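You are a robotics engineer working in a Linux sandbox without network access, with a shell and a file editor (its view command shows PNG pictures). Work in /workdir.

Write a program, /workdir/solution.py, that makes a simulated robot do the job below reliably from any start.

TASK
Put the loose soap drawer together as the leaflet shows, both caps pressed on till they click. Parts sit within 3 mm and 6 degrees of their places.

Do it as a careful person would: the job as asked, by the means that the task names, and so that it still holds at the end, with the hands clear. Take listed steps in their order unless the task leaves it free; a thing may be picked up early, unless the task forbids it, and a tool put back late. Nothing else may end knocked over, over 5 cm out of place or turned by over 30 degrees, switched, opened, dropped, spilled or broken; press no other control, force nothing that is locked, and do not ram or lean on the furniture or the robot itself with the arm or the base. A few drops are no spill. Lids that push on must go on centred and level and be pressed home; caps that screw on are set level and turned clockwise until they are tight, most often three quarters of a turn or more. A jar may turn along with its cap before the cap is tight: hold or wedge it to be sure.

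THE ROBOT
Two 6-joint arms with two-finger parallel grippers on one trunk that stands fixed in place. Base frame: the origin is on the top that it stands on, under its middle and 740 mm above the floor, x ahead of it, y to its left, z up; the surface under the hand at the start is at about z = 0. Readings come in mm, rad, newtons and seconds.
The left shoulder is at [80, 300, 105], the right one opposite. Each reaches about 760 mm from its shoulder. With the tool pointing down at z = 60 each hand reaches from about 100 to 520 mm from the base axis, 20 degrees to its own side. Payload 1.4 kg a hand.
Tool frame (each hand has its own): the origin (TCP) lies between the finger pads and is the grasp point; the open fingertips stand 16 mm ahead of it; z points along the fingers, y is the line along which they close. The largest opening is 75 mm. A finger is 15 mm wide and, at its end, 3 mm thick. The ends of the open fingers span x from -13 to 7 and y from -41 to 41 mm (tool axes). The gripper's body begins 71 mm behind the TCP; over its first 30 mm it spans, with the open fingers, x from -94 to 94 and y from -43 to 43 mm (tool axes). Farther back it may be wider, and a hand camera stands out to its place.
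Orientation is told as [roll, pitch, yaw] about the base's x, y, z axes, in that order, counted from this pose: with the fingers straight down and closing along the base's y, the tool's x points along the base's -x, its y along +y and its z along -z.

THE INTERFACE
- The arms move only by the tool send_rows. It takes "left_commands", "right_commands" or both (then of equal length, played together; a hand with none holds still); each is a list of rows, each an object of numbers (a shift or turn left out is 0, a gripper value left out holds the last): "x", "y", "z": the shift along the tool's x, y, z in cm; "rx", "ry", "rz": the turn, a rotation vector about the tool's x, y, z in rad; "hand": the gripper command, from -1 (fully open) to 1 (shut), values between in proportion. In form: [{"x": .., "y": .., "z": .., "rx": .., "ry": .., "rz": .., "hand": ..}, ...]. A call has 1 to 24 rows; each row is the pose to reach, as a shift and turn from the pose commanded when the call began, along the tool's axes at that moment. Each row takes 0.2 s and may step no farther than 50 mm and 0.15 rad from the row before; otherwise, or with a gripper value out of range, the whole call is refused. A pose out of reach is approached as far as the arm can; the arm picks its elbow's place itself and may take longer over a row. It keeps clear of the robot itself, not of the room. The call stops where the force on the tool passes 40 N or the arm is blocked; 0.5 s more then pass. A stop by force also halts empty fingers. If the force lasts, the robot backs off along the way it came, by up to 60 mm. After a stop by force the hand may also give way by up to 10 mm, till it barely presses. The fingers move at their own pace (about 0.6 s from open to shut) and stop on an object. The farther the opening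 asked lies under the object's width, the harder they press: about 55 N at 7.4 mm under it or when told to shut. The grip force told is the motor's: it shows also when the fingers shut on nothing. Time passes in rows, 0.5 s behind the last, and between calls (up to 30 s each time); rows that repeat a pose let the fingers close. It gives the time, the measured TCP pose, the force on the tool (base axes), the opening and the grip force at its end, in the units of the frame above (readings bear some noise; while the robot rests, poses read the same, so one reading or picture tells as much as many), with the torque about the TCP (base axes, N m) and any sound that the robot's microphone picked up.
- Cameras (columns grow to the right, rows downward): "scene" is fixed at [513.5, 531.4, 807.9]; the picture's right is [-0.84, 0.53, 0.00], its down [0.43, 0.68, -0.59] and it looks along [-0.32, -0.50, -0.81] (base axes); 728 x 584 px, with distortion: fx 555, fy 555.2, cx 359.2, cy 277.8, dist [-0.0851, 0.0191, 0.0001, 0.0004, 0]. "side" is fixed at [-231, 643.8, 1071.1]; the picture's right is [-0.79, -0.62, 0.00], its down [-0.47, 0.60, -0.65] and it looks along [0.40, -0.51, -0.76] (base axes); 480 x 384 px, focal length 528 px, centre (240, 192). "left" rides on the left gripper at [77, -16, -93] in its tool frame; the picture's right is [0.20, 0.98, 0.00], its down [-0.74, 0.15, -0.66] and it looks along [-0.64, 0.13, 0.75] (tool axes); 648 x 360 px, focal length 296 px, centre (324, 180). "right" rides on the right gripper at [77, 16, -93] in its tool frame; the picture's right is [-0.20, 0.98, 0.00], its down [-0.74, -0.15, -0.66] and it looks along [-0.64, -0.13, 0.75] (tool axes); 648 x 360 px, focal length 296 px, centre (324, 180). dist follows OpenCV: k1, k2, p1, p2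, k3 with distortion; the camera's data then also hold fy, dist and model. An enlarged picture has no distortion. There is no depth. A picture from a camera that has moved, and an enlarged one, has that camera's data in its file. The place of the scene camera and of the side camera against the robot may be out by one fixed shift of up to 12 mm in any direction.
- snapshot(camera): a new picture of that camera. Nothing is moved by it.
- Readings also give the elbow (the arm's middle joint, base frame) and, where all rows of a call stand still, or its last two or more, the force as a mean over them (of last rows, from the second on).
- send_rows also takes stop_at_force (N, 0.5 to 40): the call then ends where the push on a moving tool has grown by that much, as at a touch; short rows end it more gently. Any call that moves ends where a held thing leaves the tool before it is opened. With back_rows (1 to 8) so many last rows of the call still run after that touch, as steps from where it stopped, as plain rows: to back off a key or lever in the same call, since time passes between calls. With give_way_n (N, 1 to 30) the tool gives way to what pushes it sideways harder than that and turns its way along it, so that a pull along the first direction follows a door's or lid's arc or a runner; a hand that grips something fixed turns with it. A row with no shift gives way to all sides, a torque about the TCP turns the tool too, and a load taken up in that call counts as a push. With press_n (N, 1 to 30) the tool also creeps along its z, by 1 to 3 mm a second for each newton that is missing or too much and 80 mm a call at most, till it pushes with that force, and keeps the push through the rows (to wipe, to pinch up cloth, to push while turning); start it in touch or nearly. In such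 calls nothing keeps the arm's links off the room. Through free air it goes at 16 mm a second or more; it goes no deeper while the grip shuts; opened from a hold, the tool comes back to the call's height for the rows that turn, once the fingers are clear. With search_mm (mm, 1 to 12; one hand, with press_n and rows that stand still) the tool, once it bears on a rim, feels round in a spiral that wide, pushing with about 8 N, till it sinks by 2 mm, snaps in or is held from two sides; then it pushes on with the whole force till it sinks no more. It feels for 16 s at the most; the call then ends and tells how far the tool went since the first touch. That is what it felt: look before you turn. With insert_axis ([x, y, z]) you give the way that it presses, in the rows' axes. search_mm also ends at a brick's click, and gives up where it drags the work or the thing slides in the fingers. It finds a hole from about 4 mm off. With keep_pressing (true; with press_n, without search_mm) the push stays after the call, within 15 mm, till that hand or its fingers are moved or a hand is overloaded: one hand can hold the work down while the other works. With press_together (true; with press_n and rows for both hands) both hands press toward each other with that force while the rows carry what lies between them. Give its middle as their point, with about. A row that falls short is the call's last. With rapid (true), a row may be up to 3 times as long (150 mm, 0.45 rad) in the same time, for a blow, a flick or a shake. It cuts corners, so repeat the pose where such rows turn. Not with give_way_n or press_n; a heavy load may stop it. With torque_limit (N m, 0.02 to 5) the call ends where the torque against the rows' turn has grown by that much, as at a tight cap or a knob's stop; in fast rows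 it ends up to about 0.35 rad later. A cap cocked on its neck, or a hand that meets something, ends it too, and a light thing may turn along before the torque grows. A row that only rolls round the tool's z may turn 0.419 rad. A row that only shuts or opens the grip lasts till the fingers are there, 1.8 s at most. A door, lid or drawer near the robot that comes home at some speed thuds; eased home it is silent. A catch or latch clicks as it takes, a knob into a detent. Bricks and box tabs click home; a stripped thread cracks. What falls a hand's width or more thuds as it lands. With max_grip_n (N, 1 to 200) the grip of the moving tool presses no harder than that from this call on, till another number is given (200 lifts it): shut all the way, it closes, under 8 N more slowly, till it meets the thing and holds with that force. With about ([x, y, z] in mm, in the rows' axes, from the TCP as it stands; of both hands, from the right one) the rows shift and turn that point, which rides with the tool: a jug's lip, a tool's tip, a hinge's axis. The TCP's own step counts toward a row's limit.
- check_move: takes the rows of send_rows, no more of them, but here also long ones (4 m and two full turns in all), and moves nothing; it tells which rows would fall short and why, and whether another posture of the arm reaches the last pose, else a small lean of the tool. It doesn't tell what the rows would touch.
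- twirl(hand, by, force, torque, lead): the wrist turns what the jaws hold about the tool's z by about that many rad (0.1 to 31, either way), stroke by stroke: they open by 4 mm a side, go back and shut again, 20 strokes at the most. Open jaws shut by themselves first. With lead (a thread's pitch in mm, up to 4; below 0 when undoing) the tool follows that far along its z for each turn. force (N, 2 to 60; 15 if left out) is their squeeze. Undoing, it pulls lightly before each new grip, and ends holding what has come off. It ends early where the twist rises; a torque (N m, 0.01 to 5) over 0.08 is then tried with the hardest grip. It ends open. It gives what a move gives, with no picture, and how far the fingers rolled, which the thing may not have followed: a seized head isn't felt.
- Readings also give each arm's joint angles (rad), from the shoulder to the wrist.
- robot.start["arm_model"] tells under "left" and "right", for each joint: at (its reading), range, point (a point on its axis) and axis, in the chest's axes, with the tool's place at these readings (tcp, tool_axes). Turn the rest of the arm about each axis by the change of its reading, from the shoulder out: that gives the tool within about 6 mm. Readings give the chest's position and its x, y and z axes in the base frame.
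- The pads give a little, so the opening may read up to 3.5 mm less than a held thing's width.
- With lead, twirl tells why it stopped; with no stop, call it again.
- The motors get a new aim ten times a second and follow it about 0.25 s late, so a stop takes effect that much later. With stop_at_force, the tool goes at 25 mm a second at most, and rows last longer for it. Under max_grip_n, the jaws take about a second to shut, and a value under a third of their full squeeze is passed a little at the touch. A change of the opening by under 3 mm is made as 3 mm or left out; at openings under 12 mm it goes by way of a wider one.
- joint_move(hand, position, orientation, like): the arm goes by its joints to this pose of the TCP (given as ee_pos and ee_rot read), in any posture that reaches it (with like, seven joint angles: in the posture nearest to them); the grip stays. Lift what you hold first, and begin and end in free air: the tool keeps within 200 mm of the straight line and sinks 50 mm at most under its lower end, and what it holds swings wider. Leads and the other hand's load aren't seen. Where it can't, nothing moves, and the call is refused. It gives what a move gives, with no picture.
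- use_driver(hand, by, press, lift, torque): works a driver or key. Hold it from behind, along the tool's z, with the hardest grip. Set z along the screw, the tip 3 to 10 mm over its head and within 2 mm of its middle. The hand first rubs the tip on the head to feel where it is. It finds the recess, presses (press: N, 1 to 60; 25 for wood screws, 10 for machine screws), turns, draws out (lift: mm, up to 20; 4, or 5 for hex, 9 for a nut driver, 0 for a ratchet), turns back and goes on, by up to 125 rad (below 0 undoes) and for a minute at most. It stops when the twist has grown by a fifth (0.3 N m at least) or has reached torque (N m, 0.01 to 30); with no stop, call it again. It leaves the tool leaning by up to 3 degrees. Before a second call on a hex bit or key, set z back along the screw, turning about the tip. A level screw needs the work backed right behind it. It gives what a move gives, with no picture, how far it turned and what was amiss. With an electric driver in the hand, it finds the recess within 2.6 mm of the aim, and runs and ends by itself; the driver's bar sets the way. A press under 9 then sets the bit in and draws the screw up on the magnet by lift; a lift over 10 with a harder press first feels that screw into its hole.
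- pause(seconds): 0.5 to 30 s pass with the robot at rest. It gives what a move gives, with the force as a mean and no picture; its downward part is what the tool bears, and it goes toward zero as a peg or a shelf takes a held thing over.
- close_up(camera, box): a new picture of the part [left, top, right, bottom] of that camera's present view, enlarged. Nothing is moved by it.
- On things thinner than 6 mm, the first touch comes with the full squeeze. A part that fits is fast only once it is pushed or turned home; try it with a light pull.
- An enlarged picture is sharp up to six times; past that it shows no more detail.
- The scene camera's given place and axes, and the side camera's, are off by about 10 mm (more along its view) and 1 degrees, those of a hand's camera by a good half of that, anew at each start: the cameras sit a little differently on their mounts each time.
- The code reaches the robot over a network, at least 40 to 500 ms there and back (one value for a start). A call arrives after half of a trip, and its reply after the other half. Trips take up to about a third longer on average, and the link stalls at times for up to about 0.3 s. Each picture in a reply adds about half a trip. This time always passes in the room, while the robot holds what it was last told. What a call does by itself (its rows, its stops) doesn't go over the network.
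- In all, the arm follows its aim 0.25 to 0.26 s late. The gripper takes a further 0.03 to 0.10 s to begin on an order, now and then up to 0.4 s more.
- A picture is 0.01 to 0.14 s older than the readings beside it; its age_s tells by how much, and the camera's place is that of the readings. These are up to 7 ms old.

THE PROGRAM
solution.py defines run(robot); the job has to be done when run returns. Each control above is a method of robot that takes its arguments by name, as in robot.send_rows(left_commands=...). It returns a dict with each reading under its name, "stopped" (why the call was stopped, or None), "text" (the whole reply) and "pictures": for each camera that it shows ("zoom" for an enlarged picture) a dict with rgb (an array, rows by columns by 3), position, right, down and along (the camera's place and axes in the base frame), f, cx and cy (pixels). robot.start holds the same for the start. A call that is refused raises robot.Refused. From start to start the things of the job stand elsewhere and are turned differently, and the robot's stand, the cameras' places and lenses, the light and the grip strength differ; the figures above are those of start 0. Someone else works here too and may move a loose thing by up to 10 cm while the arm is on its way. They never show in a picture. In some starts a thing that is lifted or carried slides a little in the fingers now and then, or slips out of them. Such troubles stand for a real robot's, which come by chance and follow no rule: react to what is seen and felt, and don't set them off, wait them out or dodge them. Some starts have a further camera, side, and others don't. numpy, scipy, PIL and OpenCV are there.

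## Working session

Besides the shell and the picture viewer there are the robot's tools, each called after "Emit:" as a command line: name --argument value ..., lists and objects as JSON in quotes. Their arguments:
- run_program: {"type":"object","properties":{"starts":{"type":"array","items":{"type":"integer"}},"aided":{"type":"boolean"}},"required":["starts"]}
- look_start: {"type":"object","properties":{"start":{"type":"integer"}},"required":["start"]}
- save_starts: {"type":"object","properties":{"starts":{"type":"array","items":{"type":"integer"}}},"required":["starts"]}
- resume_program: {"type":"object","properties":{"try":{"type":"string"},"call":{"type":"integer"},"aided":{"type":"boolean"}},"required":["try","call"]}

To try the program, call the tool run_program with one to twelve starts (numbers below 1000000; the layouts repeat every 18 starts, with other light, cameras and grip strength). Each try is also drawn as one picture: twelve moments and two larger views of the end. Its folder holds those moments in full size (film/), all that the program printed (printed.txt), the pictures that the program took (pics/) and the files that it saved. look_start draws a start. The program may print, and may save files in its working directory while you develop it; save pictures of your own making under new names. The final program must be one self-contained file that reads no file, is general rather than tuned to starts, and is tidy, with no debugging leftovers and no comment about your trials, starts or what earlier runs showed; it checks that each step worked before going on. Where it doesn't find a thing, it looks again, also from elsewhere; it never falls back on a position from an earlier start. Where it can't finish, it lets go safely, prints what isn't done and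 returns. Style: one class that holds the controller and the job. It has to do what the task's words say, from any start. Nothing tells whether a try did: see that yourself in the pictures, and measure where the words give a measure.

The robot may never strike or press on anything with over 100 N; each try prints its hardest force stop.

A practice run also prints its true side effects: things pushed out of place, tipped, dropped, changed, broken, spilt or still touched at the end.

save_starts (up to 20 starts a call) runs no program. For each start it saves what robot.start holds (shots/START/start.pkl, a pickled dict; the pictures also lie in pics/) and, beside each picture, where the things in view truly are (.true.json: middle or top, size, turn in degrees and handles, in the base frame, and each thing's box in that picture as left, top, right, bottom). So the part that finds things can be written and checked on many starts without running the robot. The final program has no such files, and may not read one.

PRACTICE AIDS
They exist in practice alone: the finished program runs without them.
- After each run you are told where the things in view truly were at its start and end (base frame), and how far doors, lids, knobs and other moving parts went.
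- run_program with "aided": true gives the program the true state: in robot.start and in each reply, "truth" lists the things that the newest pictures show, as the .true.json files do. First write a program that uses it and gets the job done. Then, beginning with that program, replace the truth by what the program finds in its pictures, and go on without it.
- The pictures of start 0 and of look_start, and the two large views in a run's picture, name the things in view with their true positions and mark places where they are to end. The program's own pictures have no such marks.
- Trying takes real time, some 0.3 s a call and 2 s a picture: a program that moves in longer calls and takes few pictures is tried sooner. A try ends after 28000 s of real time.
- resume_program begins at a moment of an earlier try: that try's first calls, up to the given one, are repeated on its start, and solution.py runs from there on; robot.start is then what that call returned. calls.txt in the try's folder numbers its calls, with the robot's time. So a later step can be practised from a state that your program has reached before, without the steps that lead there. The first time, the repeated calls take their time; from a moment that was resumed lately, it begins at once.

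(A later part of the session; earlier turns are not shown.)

```bash
cd /workdir && wc -l src/*.py && cat src/e_search.py
```

```text
   198 src/a_geom.py
    67 src/b_shapes.py
   261 src/c_vision.py
   201 src/d_arm.py
   272 src/e_search.py
   329 src/f_plan.py
   390 src/g_core.py
   142 src/h_find.py
   408 src/i_job.py
  2268 total
# ---------------------------------------------------------------- finding things by their colour

COARSE = 2
BOARD_TOP = 12.0
WORKPLACE = np.array([[20.0, -540.0, 0.0], [660.0, 540.0, 90.0]])
HOLLOW = np.array([92.0, 72.0, 60.0])       # the drawer's inside, from its origin
MISTAKEN = {"red": "pink", "pink": "red", "blue": "purple", "green": "teal"}


def skin(form, count=150):
    """Patches of a shape's bulk: places and outward normals as long as the patches' areas."""
    pitch = np.sqrt(sum(2 * (s.high - s.low) @ np.roll(s.high - s.low, 1) for s in form.bulk) / count)
    rows = []
    for solid in form.bulk:
        size, middle = solid.high - solid.low, (solid.high + solid.low) / 2
        for axis, side in np.ndindex(3, 2):
            across, out = [other for other in range(3) if other != axis], (2 * side - 1) * np.eye(3)[axis]
            cells = np.maximum((size[across] / pitch).round(), 2).astype(int)
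            points = np.tile(middle + out * size / 2, (cells.prod(), 1))
            points[:, across] = solid.low[across] + (np.indices(cells).reshape(2, -1).T + 0.5) / cells * size[across]
            for _ in range(12):
                points -= out * np.maximum(gaps([solid], points), 0)[:, None]
            points = points[gaps([solid], points) < 0.5]
            normals = np.tile(out, (len(points), 1))
            if solid.kind == "rod" and axis < 2:
                normals = unit((points - middle) * [1, 1, 0]) * np.pi / 4
            rows.append(np.c_[points, normals * (size[across] / cells).prod()])
    return np.vstack(rows)


def coarse_rays(seen):
    """A view in coarse pixels: their colours and their rays."""
    width, height = seen.size // COARSE
    rgb = cv2.resize(seen.rgb[:height * COARSE, :width * COARSE], (width, height), interpolation=cv2.INTER_AREA)
    return rgb, pixel_rays(seen, (np.indices((height, width))[::-1].reshape(2, -1).T + 0.5) * COARSE - 0.5)


def backdrop(seen, scene):
    """For each coarse pixel, the depth and the index of the first body of the scene."""
    shape_ = tuple(seen.size[::-1] // COARSE)
    rays = coarse_rays(seen)[1].reshape(shape_ + (3,))[::2, ::2]
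    layers = cast(scene, seen.camera.pose[:3, 3], rays.reshape(-1, 3))
    return [layer.reshape(rays.shape[:2]).repeat(2, 0).repeat(2, 1)[:shape_[0], :shape_[1]] for layer in layers]


def grown(mask, size):
    return cv2.dilate(mask.astype(np.uint8), np.ones((size, size))) > 0


def white_balance(views, scene):
    """Gains for a camera's colours that make the drawer and its board neutral."""
    found = [np.ones((1, 3))]
    for seen in views:
        bodies = scene + blockers(seen)
        neutral = np.array([thing.name in ("drawer", "board") for thing in bodies] + [False])[backdrop(seen, bodies)[1]]
        rgb = coarse_rays(seen)[0][~grown(~neutral, 5)]
        found.append(rgb[(rgb.max(1) < 245) & (rgb.min(1) > 50)])
    rgb = np.vstack(found)
    return (1 / np.median(rgb / rgb.mean(1, keepdims=True), axis=0)).astype(np.float32)


def evidence(seen, colour, known):
    """A coarse map of a view: how far it sees, and how much each spot speaks for a new thing of a colour."""
    rgb, rays = coarse_rays(seen)
    scene = known + blockers(seen)
    depth, which = backdrop(seen, scene)
    behind = np.array([thing.form.colour for thing in scene] + ["white"])[which]
    if colour == "white":
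        board = behind == "grey"
        bright = rgb.mean(-1)
        level = np.percentile(bright[board], 75) if board.sum() > 400 else 0.8 * np.median(bright)
        value = np.clip(3.0 * (bright / level - 1.08), 0, 1) * np.clip(2.0 - 6 * np.ptp(rgb, axis=-1) / (bright + 10), 0, 1)
    else:
        value = likeness(rgb, colour)
    printed = np.array([thing.name == "leaflet" for thing in scene] + [False])[which]
    mixed = grown((behind == colour) | (behind == MISTAKEN.get(colour, "")) | printed, 5) & bool(known)
    value = np.where(mixed, np.minimum(value - 0.4, -0.02), value - 0.4)
    depth = cv2.erode(np.minimum(depth, 1e5).astype(np.float32), np.ones((3, 3)))
    return Record(seen=seen, rays=rays, value=value.astype(np.float32), depth=depth + 10,
                  bare=(which < 0) | (behind == "wood"))


def read_off(chart, points):
    """The map's values at points, and how large it shows them."""
    eye = chart.seen.camera.pose.astype(np.float32)
    x, y, depth = np.moveaxis((points - eye[:3, 3]) @ eye[:3, :3], -1, 0)
    scale = np.float32(chart.seen.f / COARSE) / np.maximum(depth, 30)
    (left, top), (height, width) = ((chart.seen.centre + 0.5) / COARSE).tolist(), chart.value.shape
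    column, row = (x * scale + left).astype(np.int32), (y * scale + top).astype(np.int32)
    shown = (column > 0) & (column < width) & (row > 0) & (row < height) & (depth > 30)
    at = (row * width + column) * shown
    size = (shown & (depth < chart.depth.ravel()[at])) * (300 / np.maximum(depth, 30)) ** 2
    return chart.value.ravel()[at] * size, size


def cover(charts, patches, frames):
    """For each pose: the area of the patches that the views show, weighted by the evidence, and unweighted."""
    points, back = apply(frames, patches[:, :3]).astype(np.float32), inverse(frames)
    gain, area = np.zeros(frames.shape[:-2]), np.zeros(frames.shape[:-2])
    for chart in charts:
        sight = unit(apply(back, chart.seen.camera.pose[None, :3, 3])[..., 0, :] - patches[:, :3].mean(0))
        facing = np.maximum(sight @ patches[:, 3:].T, 0)
        value, size = read_off(chart, points)
        gain, area = gain + (facing * value).sum(-1), area + (facing * size).sum(-1)
    return gain, area


def evolve(seeds, judge, middle, scatter, laps=14):
    """For each seed, the best pose found by varying it, with turns about a point of its own."""
    frames = (seeds @ pose(middle))[:, None].repeat(3, 1)
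    scores, rows = judge(frames @ pose(-middle)), np.arange(len(seeds))[:, None]
    for lap in range(laps):
        steps = CHANCE.normal(size=(len(seeds), 36, 6)) * np.asarray(scatter)[..., None, :] * 0.84 ** lap
        young = nudged(frames.repeat(12, 1), steps * (CHANCE.random(steps.shape) < 0.6))
        frames, scores = np.concatenate([frames, young], 1), np.c_[scores, judge(young @ pose(-middle))]
        best = np.argsort(-scores, axis=1)[:, :3]
        frames, scores = frames[rows, best], scores[rows, best]
    order = np.argsort(-scores[:, 0])
    return frames[order, 0] @ pose(-middle), scores[order, 0]


def upright(places, yaws):
    return pose(places, turn(np.multiply.outer(yaws, EZ)))


def stand(judge, form, origin, low, high, swing):
    """The best pose of an upright thing, between bounds that are counted from an origin."""
    def bounded(frames):
        places = (inverse(origin) @ frames)[..., :2, 3]
        return np.where(((places > low[:2]) & (places < high[:2])).all(-1), judge(frames), -np.inf)

    seeds = origin @ upright(CHANCE.uniform(low, high, (1500, 3)), CHANCE.uniform(-swing, swing, 1500))
    return evolve(seeds[np.argsort(-judge(seeds))[:6]], bounded, form.middle, [20, 20, 0, 0, 0, 0.06])[0][0]


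def locate_board(views):
    """The drawer's pose, by the grey board on the wooden top."""
    charts, form = [evidence(seen, "grey", []) for seen in views], SHAPES["board"]
    top = skin(form, 200)
    top = top[top[:, 5] > 0]
    ring = np.array([(x, y, -BOARD_TOP) for x in np.linspace(-170, 150, 6) for y in (-360, 360)]
                    + [(-175, y, -BOARD_TOP) for y in np.linspace(-330, 330, 12)])
    ring = np.c_[ring, np.tile(top[0, 3:], (len(ring), 1))]
    return stand(lambda at: cover(charts, top, at)[0] - cover(charts, ring, at)[0], form,
                 pose(), [200, -280, BOARD_TOP], [520, 280, BOARD_TOP], 0.6)


def locate_leaflet(views, known, drawer):
    """The leaflet stands behind the board."""
    charts, form = [evidence(seen, "white", known) for seen in views], SHAPES["leaflet"]
    for chart in charts:
        chart.value = np.minimum(likeness(coarse_rays(chart.seen)[0], "white") - np.float32(0.55), chart.bare)
    patches, found = skin(form, 300), []
    frame = stand(lambda at: cover(charts, patches, at)[0], form,
                  drawer, [205, -250, -BOARD_TOP], [380, 250, -BOARD_TOP], 0.15)
    for reach in (10, 20, 35):
        leaflet = body("leaflet", form, frame, spread([reach, reach, 0.5], [0.2, 0.2, 1 + reach / 5]))
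        search(frozen(views), leaflet, [leaflet], known + [leaflet])
        leaflet.doubt = spread([4, 4, 0.2], [0.1, 0.1, 1])
        found.append((merit(fit(frozen(views), [leaflet], known + [leaflet]), leaflet), leaflet.pose))
    return body("leaflet", form, max(found, key=lambda each: each[0])[1])


def distinct(frames, form, most, apart, angle):
    """Indices of the first poses whose bulk differs from that of all before them."""
    size = (form.high - form.low) ** 2
    middles, masses = apply(frames, form.middle[None])[:, 0], frames[:, :3, :3] * size @ np.swapaxes(frames[:, :3, :3], 1, 2)
    marks = np.c_[middles / apart, masses.reshape(-1, 9) / (np.ptp(size) * angle), frames[:, 2, 2] ** 2 / 0.7]
    kept, free = [], np.ones(len(frames), bool)
    while free.any() and len(kept) < most:
        kept.append(int(free.argmax()))
        free &= np.linalg.norm(marks - marks[kept[-1]], axis=1) > 1
    return kept


def locate(views, form, known):
    """Distinct poses of a loose part that cover most of its colour in the views, the best first."""
    charts = [evidence(seen, form.colour, known) for seen in views]
    spots = [np.zeros((0, 3))]
    for chart in charts:
        rays, eye = chart.rays[chart.value.ravel() > 0.1], chart.seen.camera.pose[:3, 3]
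        rays = CHANCE.permutation(rays[rays[:, 2] < -0.05])[:500, None]
        heights = CHANCE.uniform(*WORKPLACE[:, 2], (len(rays), 12, 1))
        spots.append((eye + rays * (heights - eye[2]) / rays[..., 2:]).reshape(-1, 3))
    spots = np.vstack(spots)
    spots = spots[((spots >= WORKPLACE[0]) & (spots <= WORKPLACE[1])).all(1)].astype(np.float32)
    votes = sum(np.sign(value) * np.minimum(np.abs(value), 0.5) for value, _ in (read_off(chart, spots) for chart in charts))
    spots, votes = spots[votes > 0.05], votes[votes > 0.05].astype(float) ** 2
    if len(spots) < 3:
        return np.zeros((0, 4, 4))
    count = 2000
    faces = turn(np.pi / 2 * np.array([0 * EX, 0 * EX, 0 * EX, EX, -EX, EY, -EY, 2 * EX]))
    lean = turn(CHANCE.normal(size=(count, 3)) * (CHANCE.random((count, 1)) < 0.15) * 0.6)
    frames = upright(spots[CHANCE.choice(len(spots), count, p=votes / votes.sum())], CHANCE.uniform(-np.pi, np.pi, count))
    frames = frames @ pose(rotation=lean @ CHANCE.choice(faces, count)) @ pose(-form.middle)
    patches = skin(form)
    area = np.linalg.norm(patches[:, 3:], axis=1).sum()

    def foot(at):
        return apply(at, patches[:, :3])[..., 2].min(-1)

    def judge(at):
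        low = foot(at)
        return cover(charts, patches, at)[0] - 0.004 * area * (np.maximum(low - 20, 0) + np.maximum(-low, 0))

    frames = shifted(frames, EZ * (np.clip(foot(frames), 0, 60) - foot(frames))[:, None])
    frames = frames[np.argsort(-judge(frames))]
    seeds = frames[distinct(frames, form, 10, form.radius + 10, 0.9)]
    scatter = np.r_[[2 + form.radius / 8] * 3, [0.22] * 3]
    frames = evolve(seeds, judge, form.middle, scatter * [1, 1, 1, 0, 0, 1], 8)[0]
    frames, scores = evolve(frames[:7], judge, form.middle, 0.7 * scatter)
    frames = frames[(scores > 0.25 * scores[0]) & (scores > 0.04 * cover(charts, patches, frames)[1]) & (scores > 0.005 * area)]
    return frames[distinct(frames, form, 5, 5, 0.2)]


def contradicted(views, thing, known):
    """Whether the views show much of the place of a thing without its colour."""
    patches = skin(thing.form)
    gain, area = cover([evidence(seen, thing.form.colour, known) for seen in views], patches, thing.pose[None])
    return area[0] > 0.15 * np.linalg.norm(patches[:, 3:], axis=1).sum() and gain[0] < -0.22 * area[0]


def frozen(views, slack=None):
    """The views with copies of their cameras, which a fit leaves alone or moves within a slack."""
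    return [Record(**{**vars(seen), "camera": Record(pose=seen.camera.pose, doubt=slack, arm=None)}) for seen in views]


def merit(lines, thing):
    """How much the samples of a thing's outline speak for its pose."""
    return sum((agreement(line) - 0.45).sum() for line in lines if line.thing is thing)


def levelled(form, frame):
    """The nearest pose with a face level, and by how much it is turned."""
    axis = frame[:3, :3] @ np.round(frame[2, :3] / np.abs(frame[2, :3]).max() * 0.5001)
    lean = unit(np.cross(axis, EZ)) * np.arccos(min(unit(axis)[2], 1))
    return nudged(frame @ pose(form.middle), np.r_[0, 0, 0, lean]) @ pose(-form.middle), np.linalg.norm(lean)


def refitted(item, views, known, frame, doubt, slack=None, benefit=SHADE):
    """The part, fitted to the views from a pose on."""
    thing = body(item.name, item.form, frame, unspun(doubt, item, frame))
    thing.benefit = benefit
    thing.merit, thing.doubt = merit(fit(frozen(views, slack), [thing], known + [thing]), thing), None
    return thing


def identify(item, views, known, frames):
    """The part at the best of the poses, or of their lookalikes, with its edges fitted to the views.

    Its .lead tells by how much it beats the other lookalikes."""
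    form, drawer = item.form, next(thing for thing in known if thing.name == "drawer")

    def fitted(frame, doubt, slack=None):
        place = np.abs(apply(inverse(drawer.pose) @ frame, form.middle[None])[0])
        on_board = (place < SHAPES["board"].high)[:2].all() and (place > HOLLOW).any()
        thing = refitted(item, views, known, frame, doubt, slack, LIGHT if on_board else SHADE)
        thing.merit += 3 * max(thing.pose[2, 2], 0) ** 8 + 3 * np.exp(-(levelled(form, thing.pose)[1] / 0.1) ** 2)
        return thing

    def ranked(things):
        return sorted(things, key=lambda thing: -thing.merit)

    found = ranked(fitted(frame, spread(3, 6)) for frame in frames)
    found = ranked(found + [fitted(levelled(form, thing.pose)[0], spread(3, [1, 1, 5])) for thing in found[:2]])
    frames = np.array([thing.pose for thing in found if thing.merit >= found[0].merit - 0.4 * found[0].count])
    families = [ranked(fitted(frame @ flip, spread(1.5, 3), spread(0.8, 0.1)) for flip in item.lookalikes)
                for frame in frames[distinct(frames, form, 3, 5, 0.2)]]
    first, *rest = max(families, key=lambda family: family[0].merit)
    best = fitted(first.pose, spread(1, 2))
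    best.lead = first.merit - rest[0].merit if rest else np.inf
    return best
```

```bash
cd /workdir && cat src/i_job.py
```

```text
    # ------------------------------------------------------------ choosing a way

    def seat_of(self, item):
        return self.world[item.host].pose @ item.seat

    def best_way(self, item, options, least):
        """The cheapest way to a part's seat from one of the options: an arm, its holds, their widths and costs.

        The part is seated straight away, or by the other hand, or after it is set down and taken anew."""
        obstacles, seat = self.scene(item.name) + [OUTSIDE], self.seat_of(item)
        best = Record(cost=np.inf)

        def offer(cost, arm, index, step, *details):
            nonlocal best
            if cost < best.cost:
                best = Record(cost=cost, arm=arm, index=index, step=step, details=details)

        def offer_put(arm, holds, widths, costs, goal, step):
            some = np.flatnonzero(costs < best.cost - 0.5)
            if len(some):
                cost, early = put_costs(arm, item, holds[some], widths[some], goal, obstacles, least)
                cost += costs[some, None] + item.setbacks * CHANCE.random(cost.shape) + early * (step == self.set_down)
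                index, twin = np.unravel_index(cost.argmin(), cost.shape)
                offer(cost[index, twin], arm, some[index], step, goal @ item.symmetry[twin], early[index, twin])

        for option in options:
            offer_put(*option, seat, self.insert)
        floor = min(costs.min() for *_, costs in options)
        if best.cost < floor + 4.5:
            return best
        ends = {arm.hand: put_costs(arm, item, item.grips, item.widths, seat, obstacles)[0].min(1) for arm in self.arms}
        for arm, holds, widths, costs in options:
            taker = self.other(arm)
            onward = ends[taker.hand] + item.costs + 2.5
            for index in np.argsort(costs)[:30]:
                if costs[index] + onward.min() > best.cost - 0.5:
                    break
                cost = costs[index] + partner_costs(item, arm, holds[index], widths[index], taker, onward)
                for grip, twin in list(zip(*np.unravel_index(np.argsort(cost, axis=None), cost.shape)))[:3]:
                    if cost[grip, twin] < best.cost - 0.2:
                        hold = item.symmetry[twin] @ item.grips[grip]
                        station = meeting(arm, taker, inverse(holds[index]) @ hold, obstacles)
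                        if station is not None:
                            offer(cost[grip, twin], arm, index, self.hand_over, station, hold, item.widths[grip])
        if best.cost > floor + 6:
            for price, place in resting_places(item, item.rests, self.world["drawer"].pose, obstacles, 40):
                onward = min((pick_costs(arm, item, place, obstacles, np.isfinite(ends[arm.hand])).min(1)
                              + ends[arm.hand]).min() for arm in self.arms)
                for arm, holds, widths, costs in options:
                    offer_put(arm, holds, widths, costs + min(onward, 16) + price + 2.5, place, self.set_down)
        if best.cost == np.inf:
            raise Setback(f"there is no way to bring the {item.name} to its seat")
        return best

    # ------------------------------------------------------------ handling a part

    def pick_up(self, item):
        thing, obstacles = self.world[item.name], self.scene(item.name) + [OUTSIDE]
        costs = [pick_costs(arm, item, thing.pose, obstacles) for arm in self.arms]
        costs = [cost + item.setbacks * CHANCE.random(cost.shape) for cost in costs]
        if not np.isfinite(costs).any():
            return self.work_free(item)
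        way = self.best_way(item, [(arm, item.grips, item.widths, cost.min(1)) for arm, cost in zip(self.arms, costs)], 1.5)
        twin = costs[way.arm is self.arms[1]][way.index].argmin()
        self.take(way.arm, item, item.symmetry[twin] @ item.grips[way.index], item.widths[way.index])
        self.lift(way.arm)

    def work_free(self, item):
        """Deals with a part that none of its usual grips reaches: takes it with a tight grip,
        or draws it to where one fits, or takes out a seated part that is in the way."""
        frame, seated = self.world[item.name].pose, [each.name for each in self.parts if each.name in self.seated]
        choices = [[name] for name in seated if name in ("liquid gate", "short divider", "prewash sieve")]
        choices += [seated] * (bool(seated) and "siphon cap" not in seated)
        for gone in [[]] + choices * int(self.in_drawer(item)):
            obstacles = [thing for thing in self.scene(item.name) if thing.name not in gone] + [OUTSIDE]
            for shifts in (np.zeros((1, 3)), free_shifts(item, frame, obstacles)):
                found = max((tight_grip(arm, item, frame, shifts, obstacles) for arm in self.arms),
                            key=lambda grip: grip.merit)
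                if found.margin < min(0.25 * item.setbacks, 2) * CHANCE.random():
                    continue
                if gone:
                    return self.pick_up(next(each for each in self.parts if each.name == gone[-1]))
                if found.shift.any():
                    item.setbacks += 1
                    return self.drag(item, found.shift)
                self.take(found.arm, item, found.grip, found.width, found.aim)
                return self.lift(found.arm)
        raise Setback(f"the {item.name} cannot be taken where it lies")

    def lift(self, arm):
        """Raises a held part straight up until it is clear of what is round it."""
        item, heights = arm.held.item, np.arange(LIFT, 85, 5)
        balls = placed(shifted(self.world[item.name].pose, np.outer(heights, EZ)), item.balls)
        room = clearance(balls, self.scene(item.name), 9)
        self.back_off(arm, heights[np.argmax(room - 0.03 * heights)] * EZ, pace=5, stop_at_force=25)

    def take(self, arm, item, grip, width, tight=None):
        """Closes a hand on a part that lies somewhere or is in the other hand.

        In a tight place the hand opens less and comes to the given pose on the part instead of the grip."""
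        thing, giver = self.world[item.name], self.holder(item)
        aim, gap = (grip, PICK_GAP) if tight is None else (tight, DROP_GAP)
        opening, doubt = min(width + gap, WIDEST), spread(1.2, 1.5) if item.views or giver else spread(2, 3)

        def before(back):
            return thing.pose @ aim @ pose(np.multiply.outer(back, -EZ))

        hovers = eased(arm, before(HOVER * np.array([1, 1.3, 1.6])))
        room = room_at(arm, hovers, opening, self.scene(item.name), 9) - 99 * (leeway(joints_for(arm, hovers)) < 0.02)
        item.views, item.clicked = None, False
        self.travel(arm, joints_for(arm, hovers[room.argmax()]), opening)
        if tight is not None:
            self.glide(arm, hovers[room.argmax()] @ pose(3 * EZ))
        for back in (HOVER / 3, 0):
            if giver:
                lens, marks = self.lens(arm.hand), self.bodies(giver)[:2]
                views = frozen([self.shoot(self.lens(giver.hand), self.middle(thing), item.form.radius + 10)]
                               if back else [])
            else:
                lens, marks = self.glance(arm) if back else self.lens(arm.hand), self.landmarks()
                views = [lens] * bool(back)
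            views.append(self.shoot(lens, before(-PAD)[:3, 3], min(item.form.radius + 14, 55)))
            if self.measure(item, views, doubt if back else spread(0.8, 0.6), marks, True) > 7 and not giver:
                raise Setback(f"the {item.name} has moved")
            if not back:
                self.settle(arm, before(HOVER / 4), 0.5 + gap / 12)
            self.glide(arm, before(back), 5, stop_at_force=10)
            if self.miss(arm, before(back)) > 4.5:
                raise Setback(f"the {arm.hand} hand has met something on its way to the {item.name}")
        self.settle(arm, before(0), 1.3)
        self.set_fingers(arm, 0)
        if not max(width - 4.5, 0.3 * width) < arm.width < width + 2.5:
            self.set_fingers(arm, opening)
            raise Setback(f"the {arm.hand} hand has not got hold of the {item.name}")
        self.seated.discard(item.name)
        off = inverse(grip) @ inverse(thing.pose) @ self.tool(arm)
        hold = grip @ pose(off[:3, 3] * [1, 0, 1], turn(turn_vector(off) * EY))
        arm.held = Record(item=item, width=width, hold=hold, setbacks=item.setbacks)

    def let_go(self, arm, shift):
        width, arm.held = arm.held.width, None
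        self.set_fingers(arm, min(width + DROP_GAP, WIDEST))
        self.back_off(arm, shift)

    def hand_over(self, giver, item, station, grip, width):
        taker = self.other(giver)
        self.park(taker)
        self.travel(giver, joints_for(giver, station))
        self.take(taker, item, grip, width)
        self.let_go(giver, -HOVER * self.tool(giver)[:3, 2])
        self.park(giver)

    def set_down(self, arm, item, place, early):
        """Lays a part down in the open."""
        self.travel(arm, joints_for(arm, shifted(place, 35 * EZ) @ arm.held.hold))
        lens = self.glance(arm)
        self.carry(arm)
        zoom = self.shoot(lens, self.middle(self.world[item.name]), item.form.radius + 10)
        with suppress(Setback):
            self.measure(item, [lens, zoom], spread(1.5, 2.5), self.landmarks())
        self.glide(arm, shifted(place, 18 * EZ) @ arm.held.hold, stop_at_force=10)
        self.settle(arm, shifted(place, 15 * EZ) @ arm.held.hold, 1.3)
        for force in (5, 9):
            if self.height(item, place) > early + 3:
                self.glide(arm, shifted(place, (early - 1) * EZ) @ arm.held.hold, 3, touching=True, stop_at_force=force)
        self.let_go(arm, 35 * EZ)

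    def put_aside(self, arm):
        """Stands a held part in its rack or lays it down, if it can be as it lies still."""
        item, drawer, ways = arm.held.item, self.world["drawer"].pose, []
        obstacles, level = self.scene(item.name) + [OUTSIDE], levelled(item.form, self.world[item.name].pose)[0]
        places = [(price + extra, place) for extra, rests in ((2, item.rests), (8, level[None, :3, :3]))
                  for price, place in resting_places(item, rests, drawer, obstacles, 120)]
        if item.rack and clearance(placed(drawer @ pose(item.rack + EZ), item.balls), obstacles) > -0.5:
            places += [(0, drawer @ pose(item.rack) @ flip) for flip in item.lookalikes]
        for price, place in places:
            cost, early = put_costs(arm, item, arm.held.hold[None], np.array([arm.held.width]), place, obstacles, -0.5)
            ways.append((price + cost.min(), place @ item.symmetry[cost.argmin()], early.flat[cost.argmin()]))
        cost, *way = min(ways, key=lambda way: way[0], default=[np.inf])
        if cost == np.inf:
            raise Setback(f"there is no place to lay the {item.name} down")
        self.set_down(arm, item, *way)

    def watch(self, arm, item, seat):
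        """Brings the other hand's camera to where it sees a part go in, from another side than the arm's own."""
        sites = apply(seat, item.sites + (item.entry + 3) * EZ)
        own, across = unit((self.tool(arm) @ arm.mount)[:3, 3] - sites.mean(0)), self.tool(arm)[:3, 1]
        other, near = self.other(arm), 130 + 0.5 * np.ptp(sites, axis=0).max()

        def judge(eyes):
            sight = unit(eyes - sites.mean(0))
            return (3 * np.abs(sight @ own) + 8 * np.maximum(0.45 - np.abs(sight @ across), 0) + sight[:, 2]
                    + np.linalg.norm(eyes - sites.mean(0), axis=1) / 150)

        points = np.repeat(sites, 3, axis=0) + CHANCE.normal(size=(3 * len(sites), 3)) * [5, 5, 1]
        if self.look_from(other, points, near, near + 150, judge, item.name, (0.45, 1.3), 0):
            self.glance(other)
        return [arm.hand, other.hand, *self.fixed]

    def offset(self, item, goal):
        """How far a part is to the side of a pose, at its foot and by a third at its crown."""
        frame, points = self.world[item.name].pose, np.vstack([item.sites, item.crown / 3])
        return np.linalg.norm((apply(frame, points) - apply(goal, points))[:, :2], axis=1).max()

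    def height(self, item, seat):
        return self.world[item.name].pose[2, 3] - seat[2, 3]

    def insert(self, arm, item, seat, early):
        """Lines the held part up over its seat by sight, lowers it in and lets go."""
        self.travel(arm, joints_for(arm, shifted(seat, (max(item.entry, 40) + 10) * EZ) @ arm.held.hold))
        self.glance(arm)
        self.carry(arm)
        cameras = self.watch(arm, item, seat)
        self.measure(item, self.close_views(item, cameras), spread(2, 3), self.landmarks())
        self.glide(arm, shifted(seat, (item.entry + 7) * EZ) @ arm.held.hold, 5, stop_at_force=10)
        self.measure(item, self.close_views(item, cameras), spread(0.8, 1), self.landmarks())
        clicks = self.clicks
        self.lower(arm, item, seat, early or 3.5 * item.cap, cameras)
        for force in (16, 30) if item.cap and not early else ():
            if self.clicks == clicks:
                self.push(arm, self.height(item, seat), force)
        item.clicked = self.clicks > clicks
        self.let_go(arm, 40 * EZ)
        self.world[item.name].pose = seat
        views = self.close_views(item, cameras)
        self.measure(item, views, spread(1.5, 2), self.landmarks())
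        item.views = views if len({seen.camera.name for seen in views}) > 1 else None

    def lower(self, arm, item, seat, floor, cameras):
        """Lowers a part past its rims to a height. Where it is caught, it is raised a little and lined up anew."""
        caught = 0
        while caught < 6:
            rim = max((rim for rim in item.rims if floor < rim < self.height(item, seat) + 2.5), default=None)
            for lap in range(0 if rim is None else 6):
                if self.offset(item, seat) < 0.7 + 0.15 * lap and self.height(item, seat) < rim + 6:
                    break
                self.glide(arm, shifted(seat, (rim + 2.5) * EZ) @ arm.held.hold, 3, stop_at_force=8)
            goal = floor if rim is None else max(rim - 5, floor)
            self.glide(arm, shifted(seat, goal * EZ) @ arm.held.hold, 4 if rim is None else 2,
                       touching=True, stop_at_force=8 + 2 * caught)
            if self.height(item, seat) > goal + 2.5 and not (item.cap and self.height(item, seat) < 6.5):
                caught += 1
                self.back_off(arm, 4 * EZ)
                self.measure(item, self.close_views(item, cameras), spread(1.2, 2), self.landmarks())
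            elif goal == floor:
                return
        if self.height(item, seat) > min(item.rims) - 2:
            raise Setback(f"the {item.name} does not go in")

    def push(self, arm, gap, force):
        """Pushes straight down across a gap until the soft arm bears with a force."""
        self.back_off(arm, -(gap + 0.7 * force + 3) * EZ, pace=2.5, touching=True, stop_at_force=force)

    def poise(self, item, spot, shift):
        """Brings the shut fingertips of the better placed hand just over a spot on a part.

        Gives that hand's arm, and its pose on the spot."""
        obstacles, item.views = self.scene(item.name) + [OUTSIDE], None
        choices = [(cost.min(), index, tools[cost.argmin()])
                   for index, (tools, cost) in enumerate(press_poses(arm, spot, shift, obstacles) for arm in self.arms)]
        cost, index, tool = min(choices, key=lambda choice: choice[0])
        if cost == np.inf:
            raise Setback(f"the {item.name} cannot be reached")
        arm = self.arms[index]
        self.travel(arm, joints_for(arm, eased(arm, shifted(tool, max(25, 70 - spot[2]) * EZ))), 0)
        self.glance(arm)
        self.glide(arm, shifted(tool, 8 * EZ), stop_at_force=10)
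        self.settle(arm, shifted(tool, 6 * EZ), 1.3)
        return arm, tool

    def press(self, item, proud):
        """Presses a part that stands proud of its seat home."""
        thing, clicks = self.world[item.name], self.clicks
        arm, _ = self.poise(item, apply(thing.pose, item.crown[None])[0], 0 * EZ)
        self.push(arm, proud + 6, 30 if item.cap else 6 + 6 * item.presses)
        item.clicked = item.cap and self.clicks > clicks
        thing.pose = shifted(thing.pose, -proud * EZ)
        self.back_off(arm, (proud + 30) * EZ)

    def drag(self, item, shift):
        """Draws a part along with the shut fingertips lightly on top of it."""
        thing, middle = self.world[item.name], self.middle(self.world[item.name])
        depth = cast([thing], middle + 200 * EZ, -EZ[None])[0][0]
        arm, tool = self.poise(item, middle + (200 - min(depth, 200)) * EZ, shift)
        start = shifted(tool, -2 * EZ)
        self.glide(arm, start, 2, touching=True, stop_at_force=15)
        self.glide(arm, shifted(start, shift + 6 * unit(shift)), 3, start, touching=True, stop_at_force=25)
        thing.pose = shifted(thing.pose, (self.tool(arm) - start)[:3, 3] * [1, 1, 0])
        self.back_off(arm, 60 * EZ)

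    def misfit(self, item):
        """How far a part stands proud of its seat, how far to the side of it, and by how many degrees it is turned."""
        frames, seat = self.world[item.name].pose @ item.symmetry, self.seat_of(item)
        cosine = (np.einsum("nij,ij->n", frames[:, :3, :3], seat[:3, :3]) - 1) / 2
        frame = frames[cosine.argmax()]
        cosine = frame[:3, 2] @ seat[:3, 2] if item.round else cosine.max()
        shift = (apply(frame, item.form.middle[None]) - apply(seat, item.form.middle[None]))[0]
        return shift[2], np.linalg.norm(shift[:2]), np.degrees(np.arccos(min(cosine, 1)))

    def sits(self, item):
        """Whether a part's last views show it in its seat about as well as anywhere. If so, it is taken to be there."""
        thing, (proud, aside, turned) = self.world[item.name], self.misfit(item)
        if np.hypot(proud, aside) > 6 or turned > 9 or (item.cap and item.presses < 2):
            return False
        seated = self.refit(item, item.views, self.seat_of(item), item.play)
        if seated.score > thing.score - 0.06 or (np.hypot(proud, aside) < 1.6 and turned < 3):
            self.world[item.name] = seated
            return True
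        return False

    # ------------------------------------------------------------ the job

    def advance(self, item, due):
        """Takes the next step with a part: toward its seat if it is due, or else out of the way."""
        arm = self.holder(item)
        if arm and (not due or item.setbacks > arm.held.setbacks + 2):
            self.put_aside(arm)
        elif arm:
            way = self.best_way(item, [(arm, arm.held.hold[None], np.array([arm.held.width]), np.zeros(1))], -0.5)
            way.step(arm, item, *way.details)
        elif item.clicked:
            self.world[item.name].pose = self.seat_of(item)
            self.seated.add(item.name)
        elif self.missing():
            for each in self.arms:
                self.park(each)
            self.find_parts([self.shoot(self.lens(name)) for name in self.fixed])
        elif not item.views:
            self.inspect(item)
        elif self.sits(item):
            self.seated.add(item.name)
        else:
            proud, aside, turned = self.misfit(item)
            item.presses += 1
            if -3 < proud < min(item.rims) - 2 and aside < 4 and turned < 8 and item.presses < 4:
                self.press(item, max(proud, 0))
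            else:
                item.presses = 0
                self.pick_up(item)

    def get_clear(self):
        """Draws the hands back from whatever they are close to."""
        for arm in sorted(self.arms, key=lambda arm: bool(arm.held)):
            if clearance(arm_balls(arm, arm.joints, arm.width, self.load(arm)), self.obstacles(arm), 20) > 12:
                continue
            if arm.held:
                self.lift(arm)
            else:
                self.back_off(arm, -30 * self.tool(arm)[:3, 2], stop_at_force=15)

    def attempt(self, step, *details):
        """Takes a step and tells whether it worked. After a setback the hands are drawn clear."""
        try:
            step(*details)
            return True
        except Setback as setback:
            print(setback)
        try:
            self.get_clear()
        except Setback as setback:
            print(setback)
        return False

    def assemble(self):
        """Seats the loose parts in their order, unless one gives too much trouble. Tells whether all sit.

        A part that lies in the drawer before its turn is dealt with first."""
        for _ in range(250):
            if not (loose := self.loose()):
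                break
            strays = [item for item in loose[1:] if self.in_drawer(item)]
            item = ([item for item in loose if self.holder(item)] + strays + loose)[0]
            if item.setbacks > 16:
                break
            if not self.attempt(self.advance, item, item is loose[0] and not strays):
                item.setbacks, item.views = item.setbacks + 1, None
        return not self.loose()

    def check_all(self):
        """Looks into the drawer with both hands' cameras, and takes up again what is no longer in its seat."""
        points, views = apply(self.world["drawer"].pose, CHANCE.uniform([-95, -70, 60], [90, 70, 70], (12, 3))), []
        for arm in self.arms:
            if self.look_from(arm, points, 220, 340, steep=(1.0, 1.45), opening=0):
                views.append(self.shoot(self.glance(arm), points.mean(0), 115))
        for item in self.parts:
            found = self.refit(item, views, self.world[item.name].pose, spread(2, 2))
            moved = np.linalg.norm(self.middle(found) - self.middle(self.world[item.name]))
            if moved > 3 or (found.count > 40 and found.score < 0.45):
                self.seated.discard(item.name)
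                item.views, item.clicked = None, False

    def run(self):
        if any(self.attempt(self.survey) for _ in range(3)):
            for lap in range(3):
                if not self.assemble() or lap == 2:
                    break
                if self.attempt(self.check_all) and not self.loose():
                    break
        for arm in self.arms:
            if arm.held:
                any(self.attempt(self.put_aside, arm) for _ in range(3))
            any(self.attempt(self.park, arm) for _ in range(3))
        undone = ", ".join(item.name for item in self.loose())
        print(f"Not done: {undone}" if undone else "The soap drawer is put together.")


def run(robot):
    SoapDrawerJob(robot).run()
```

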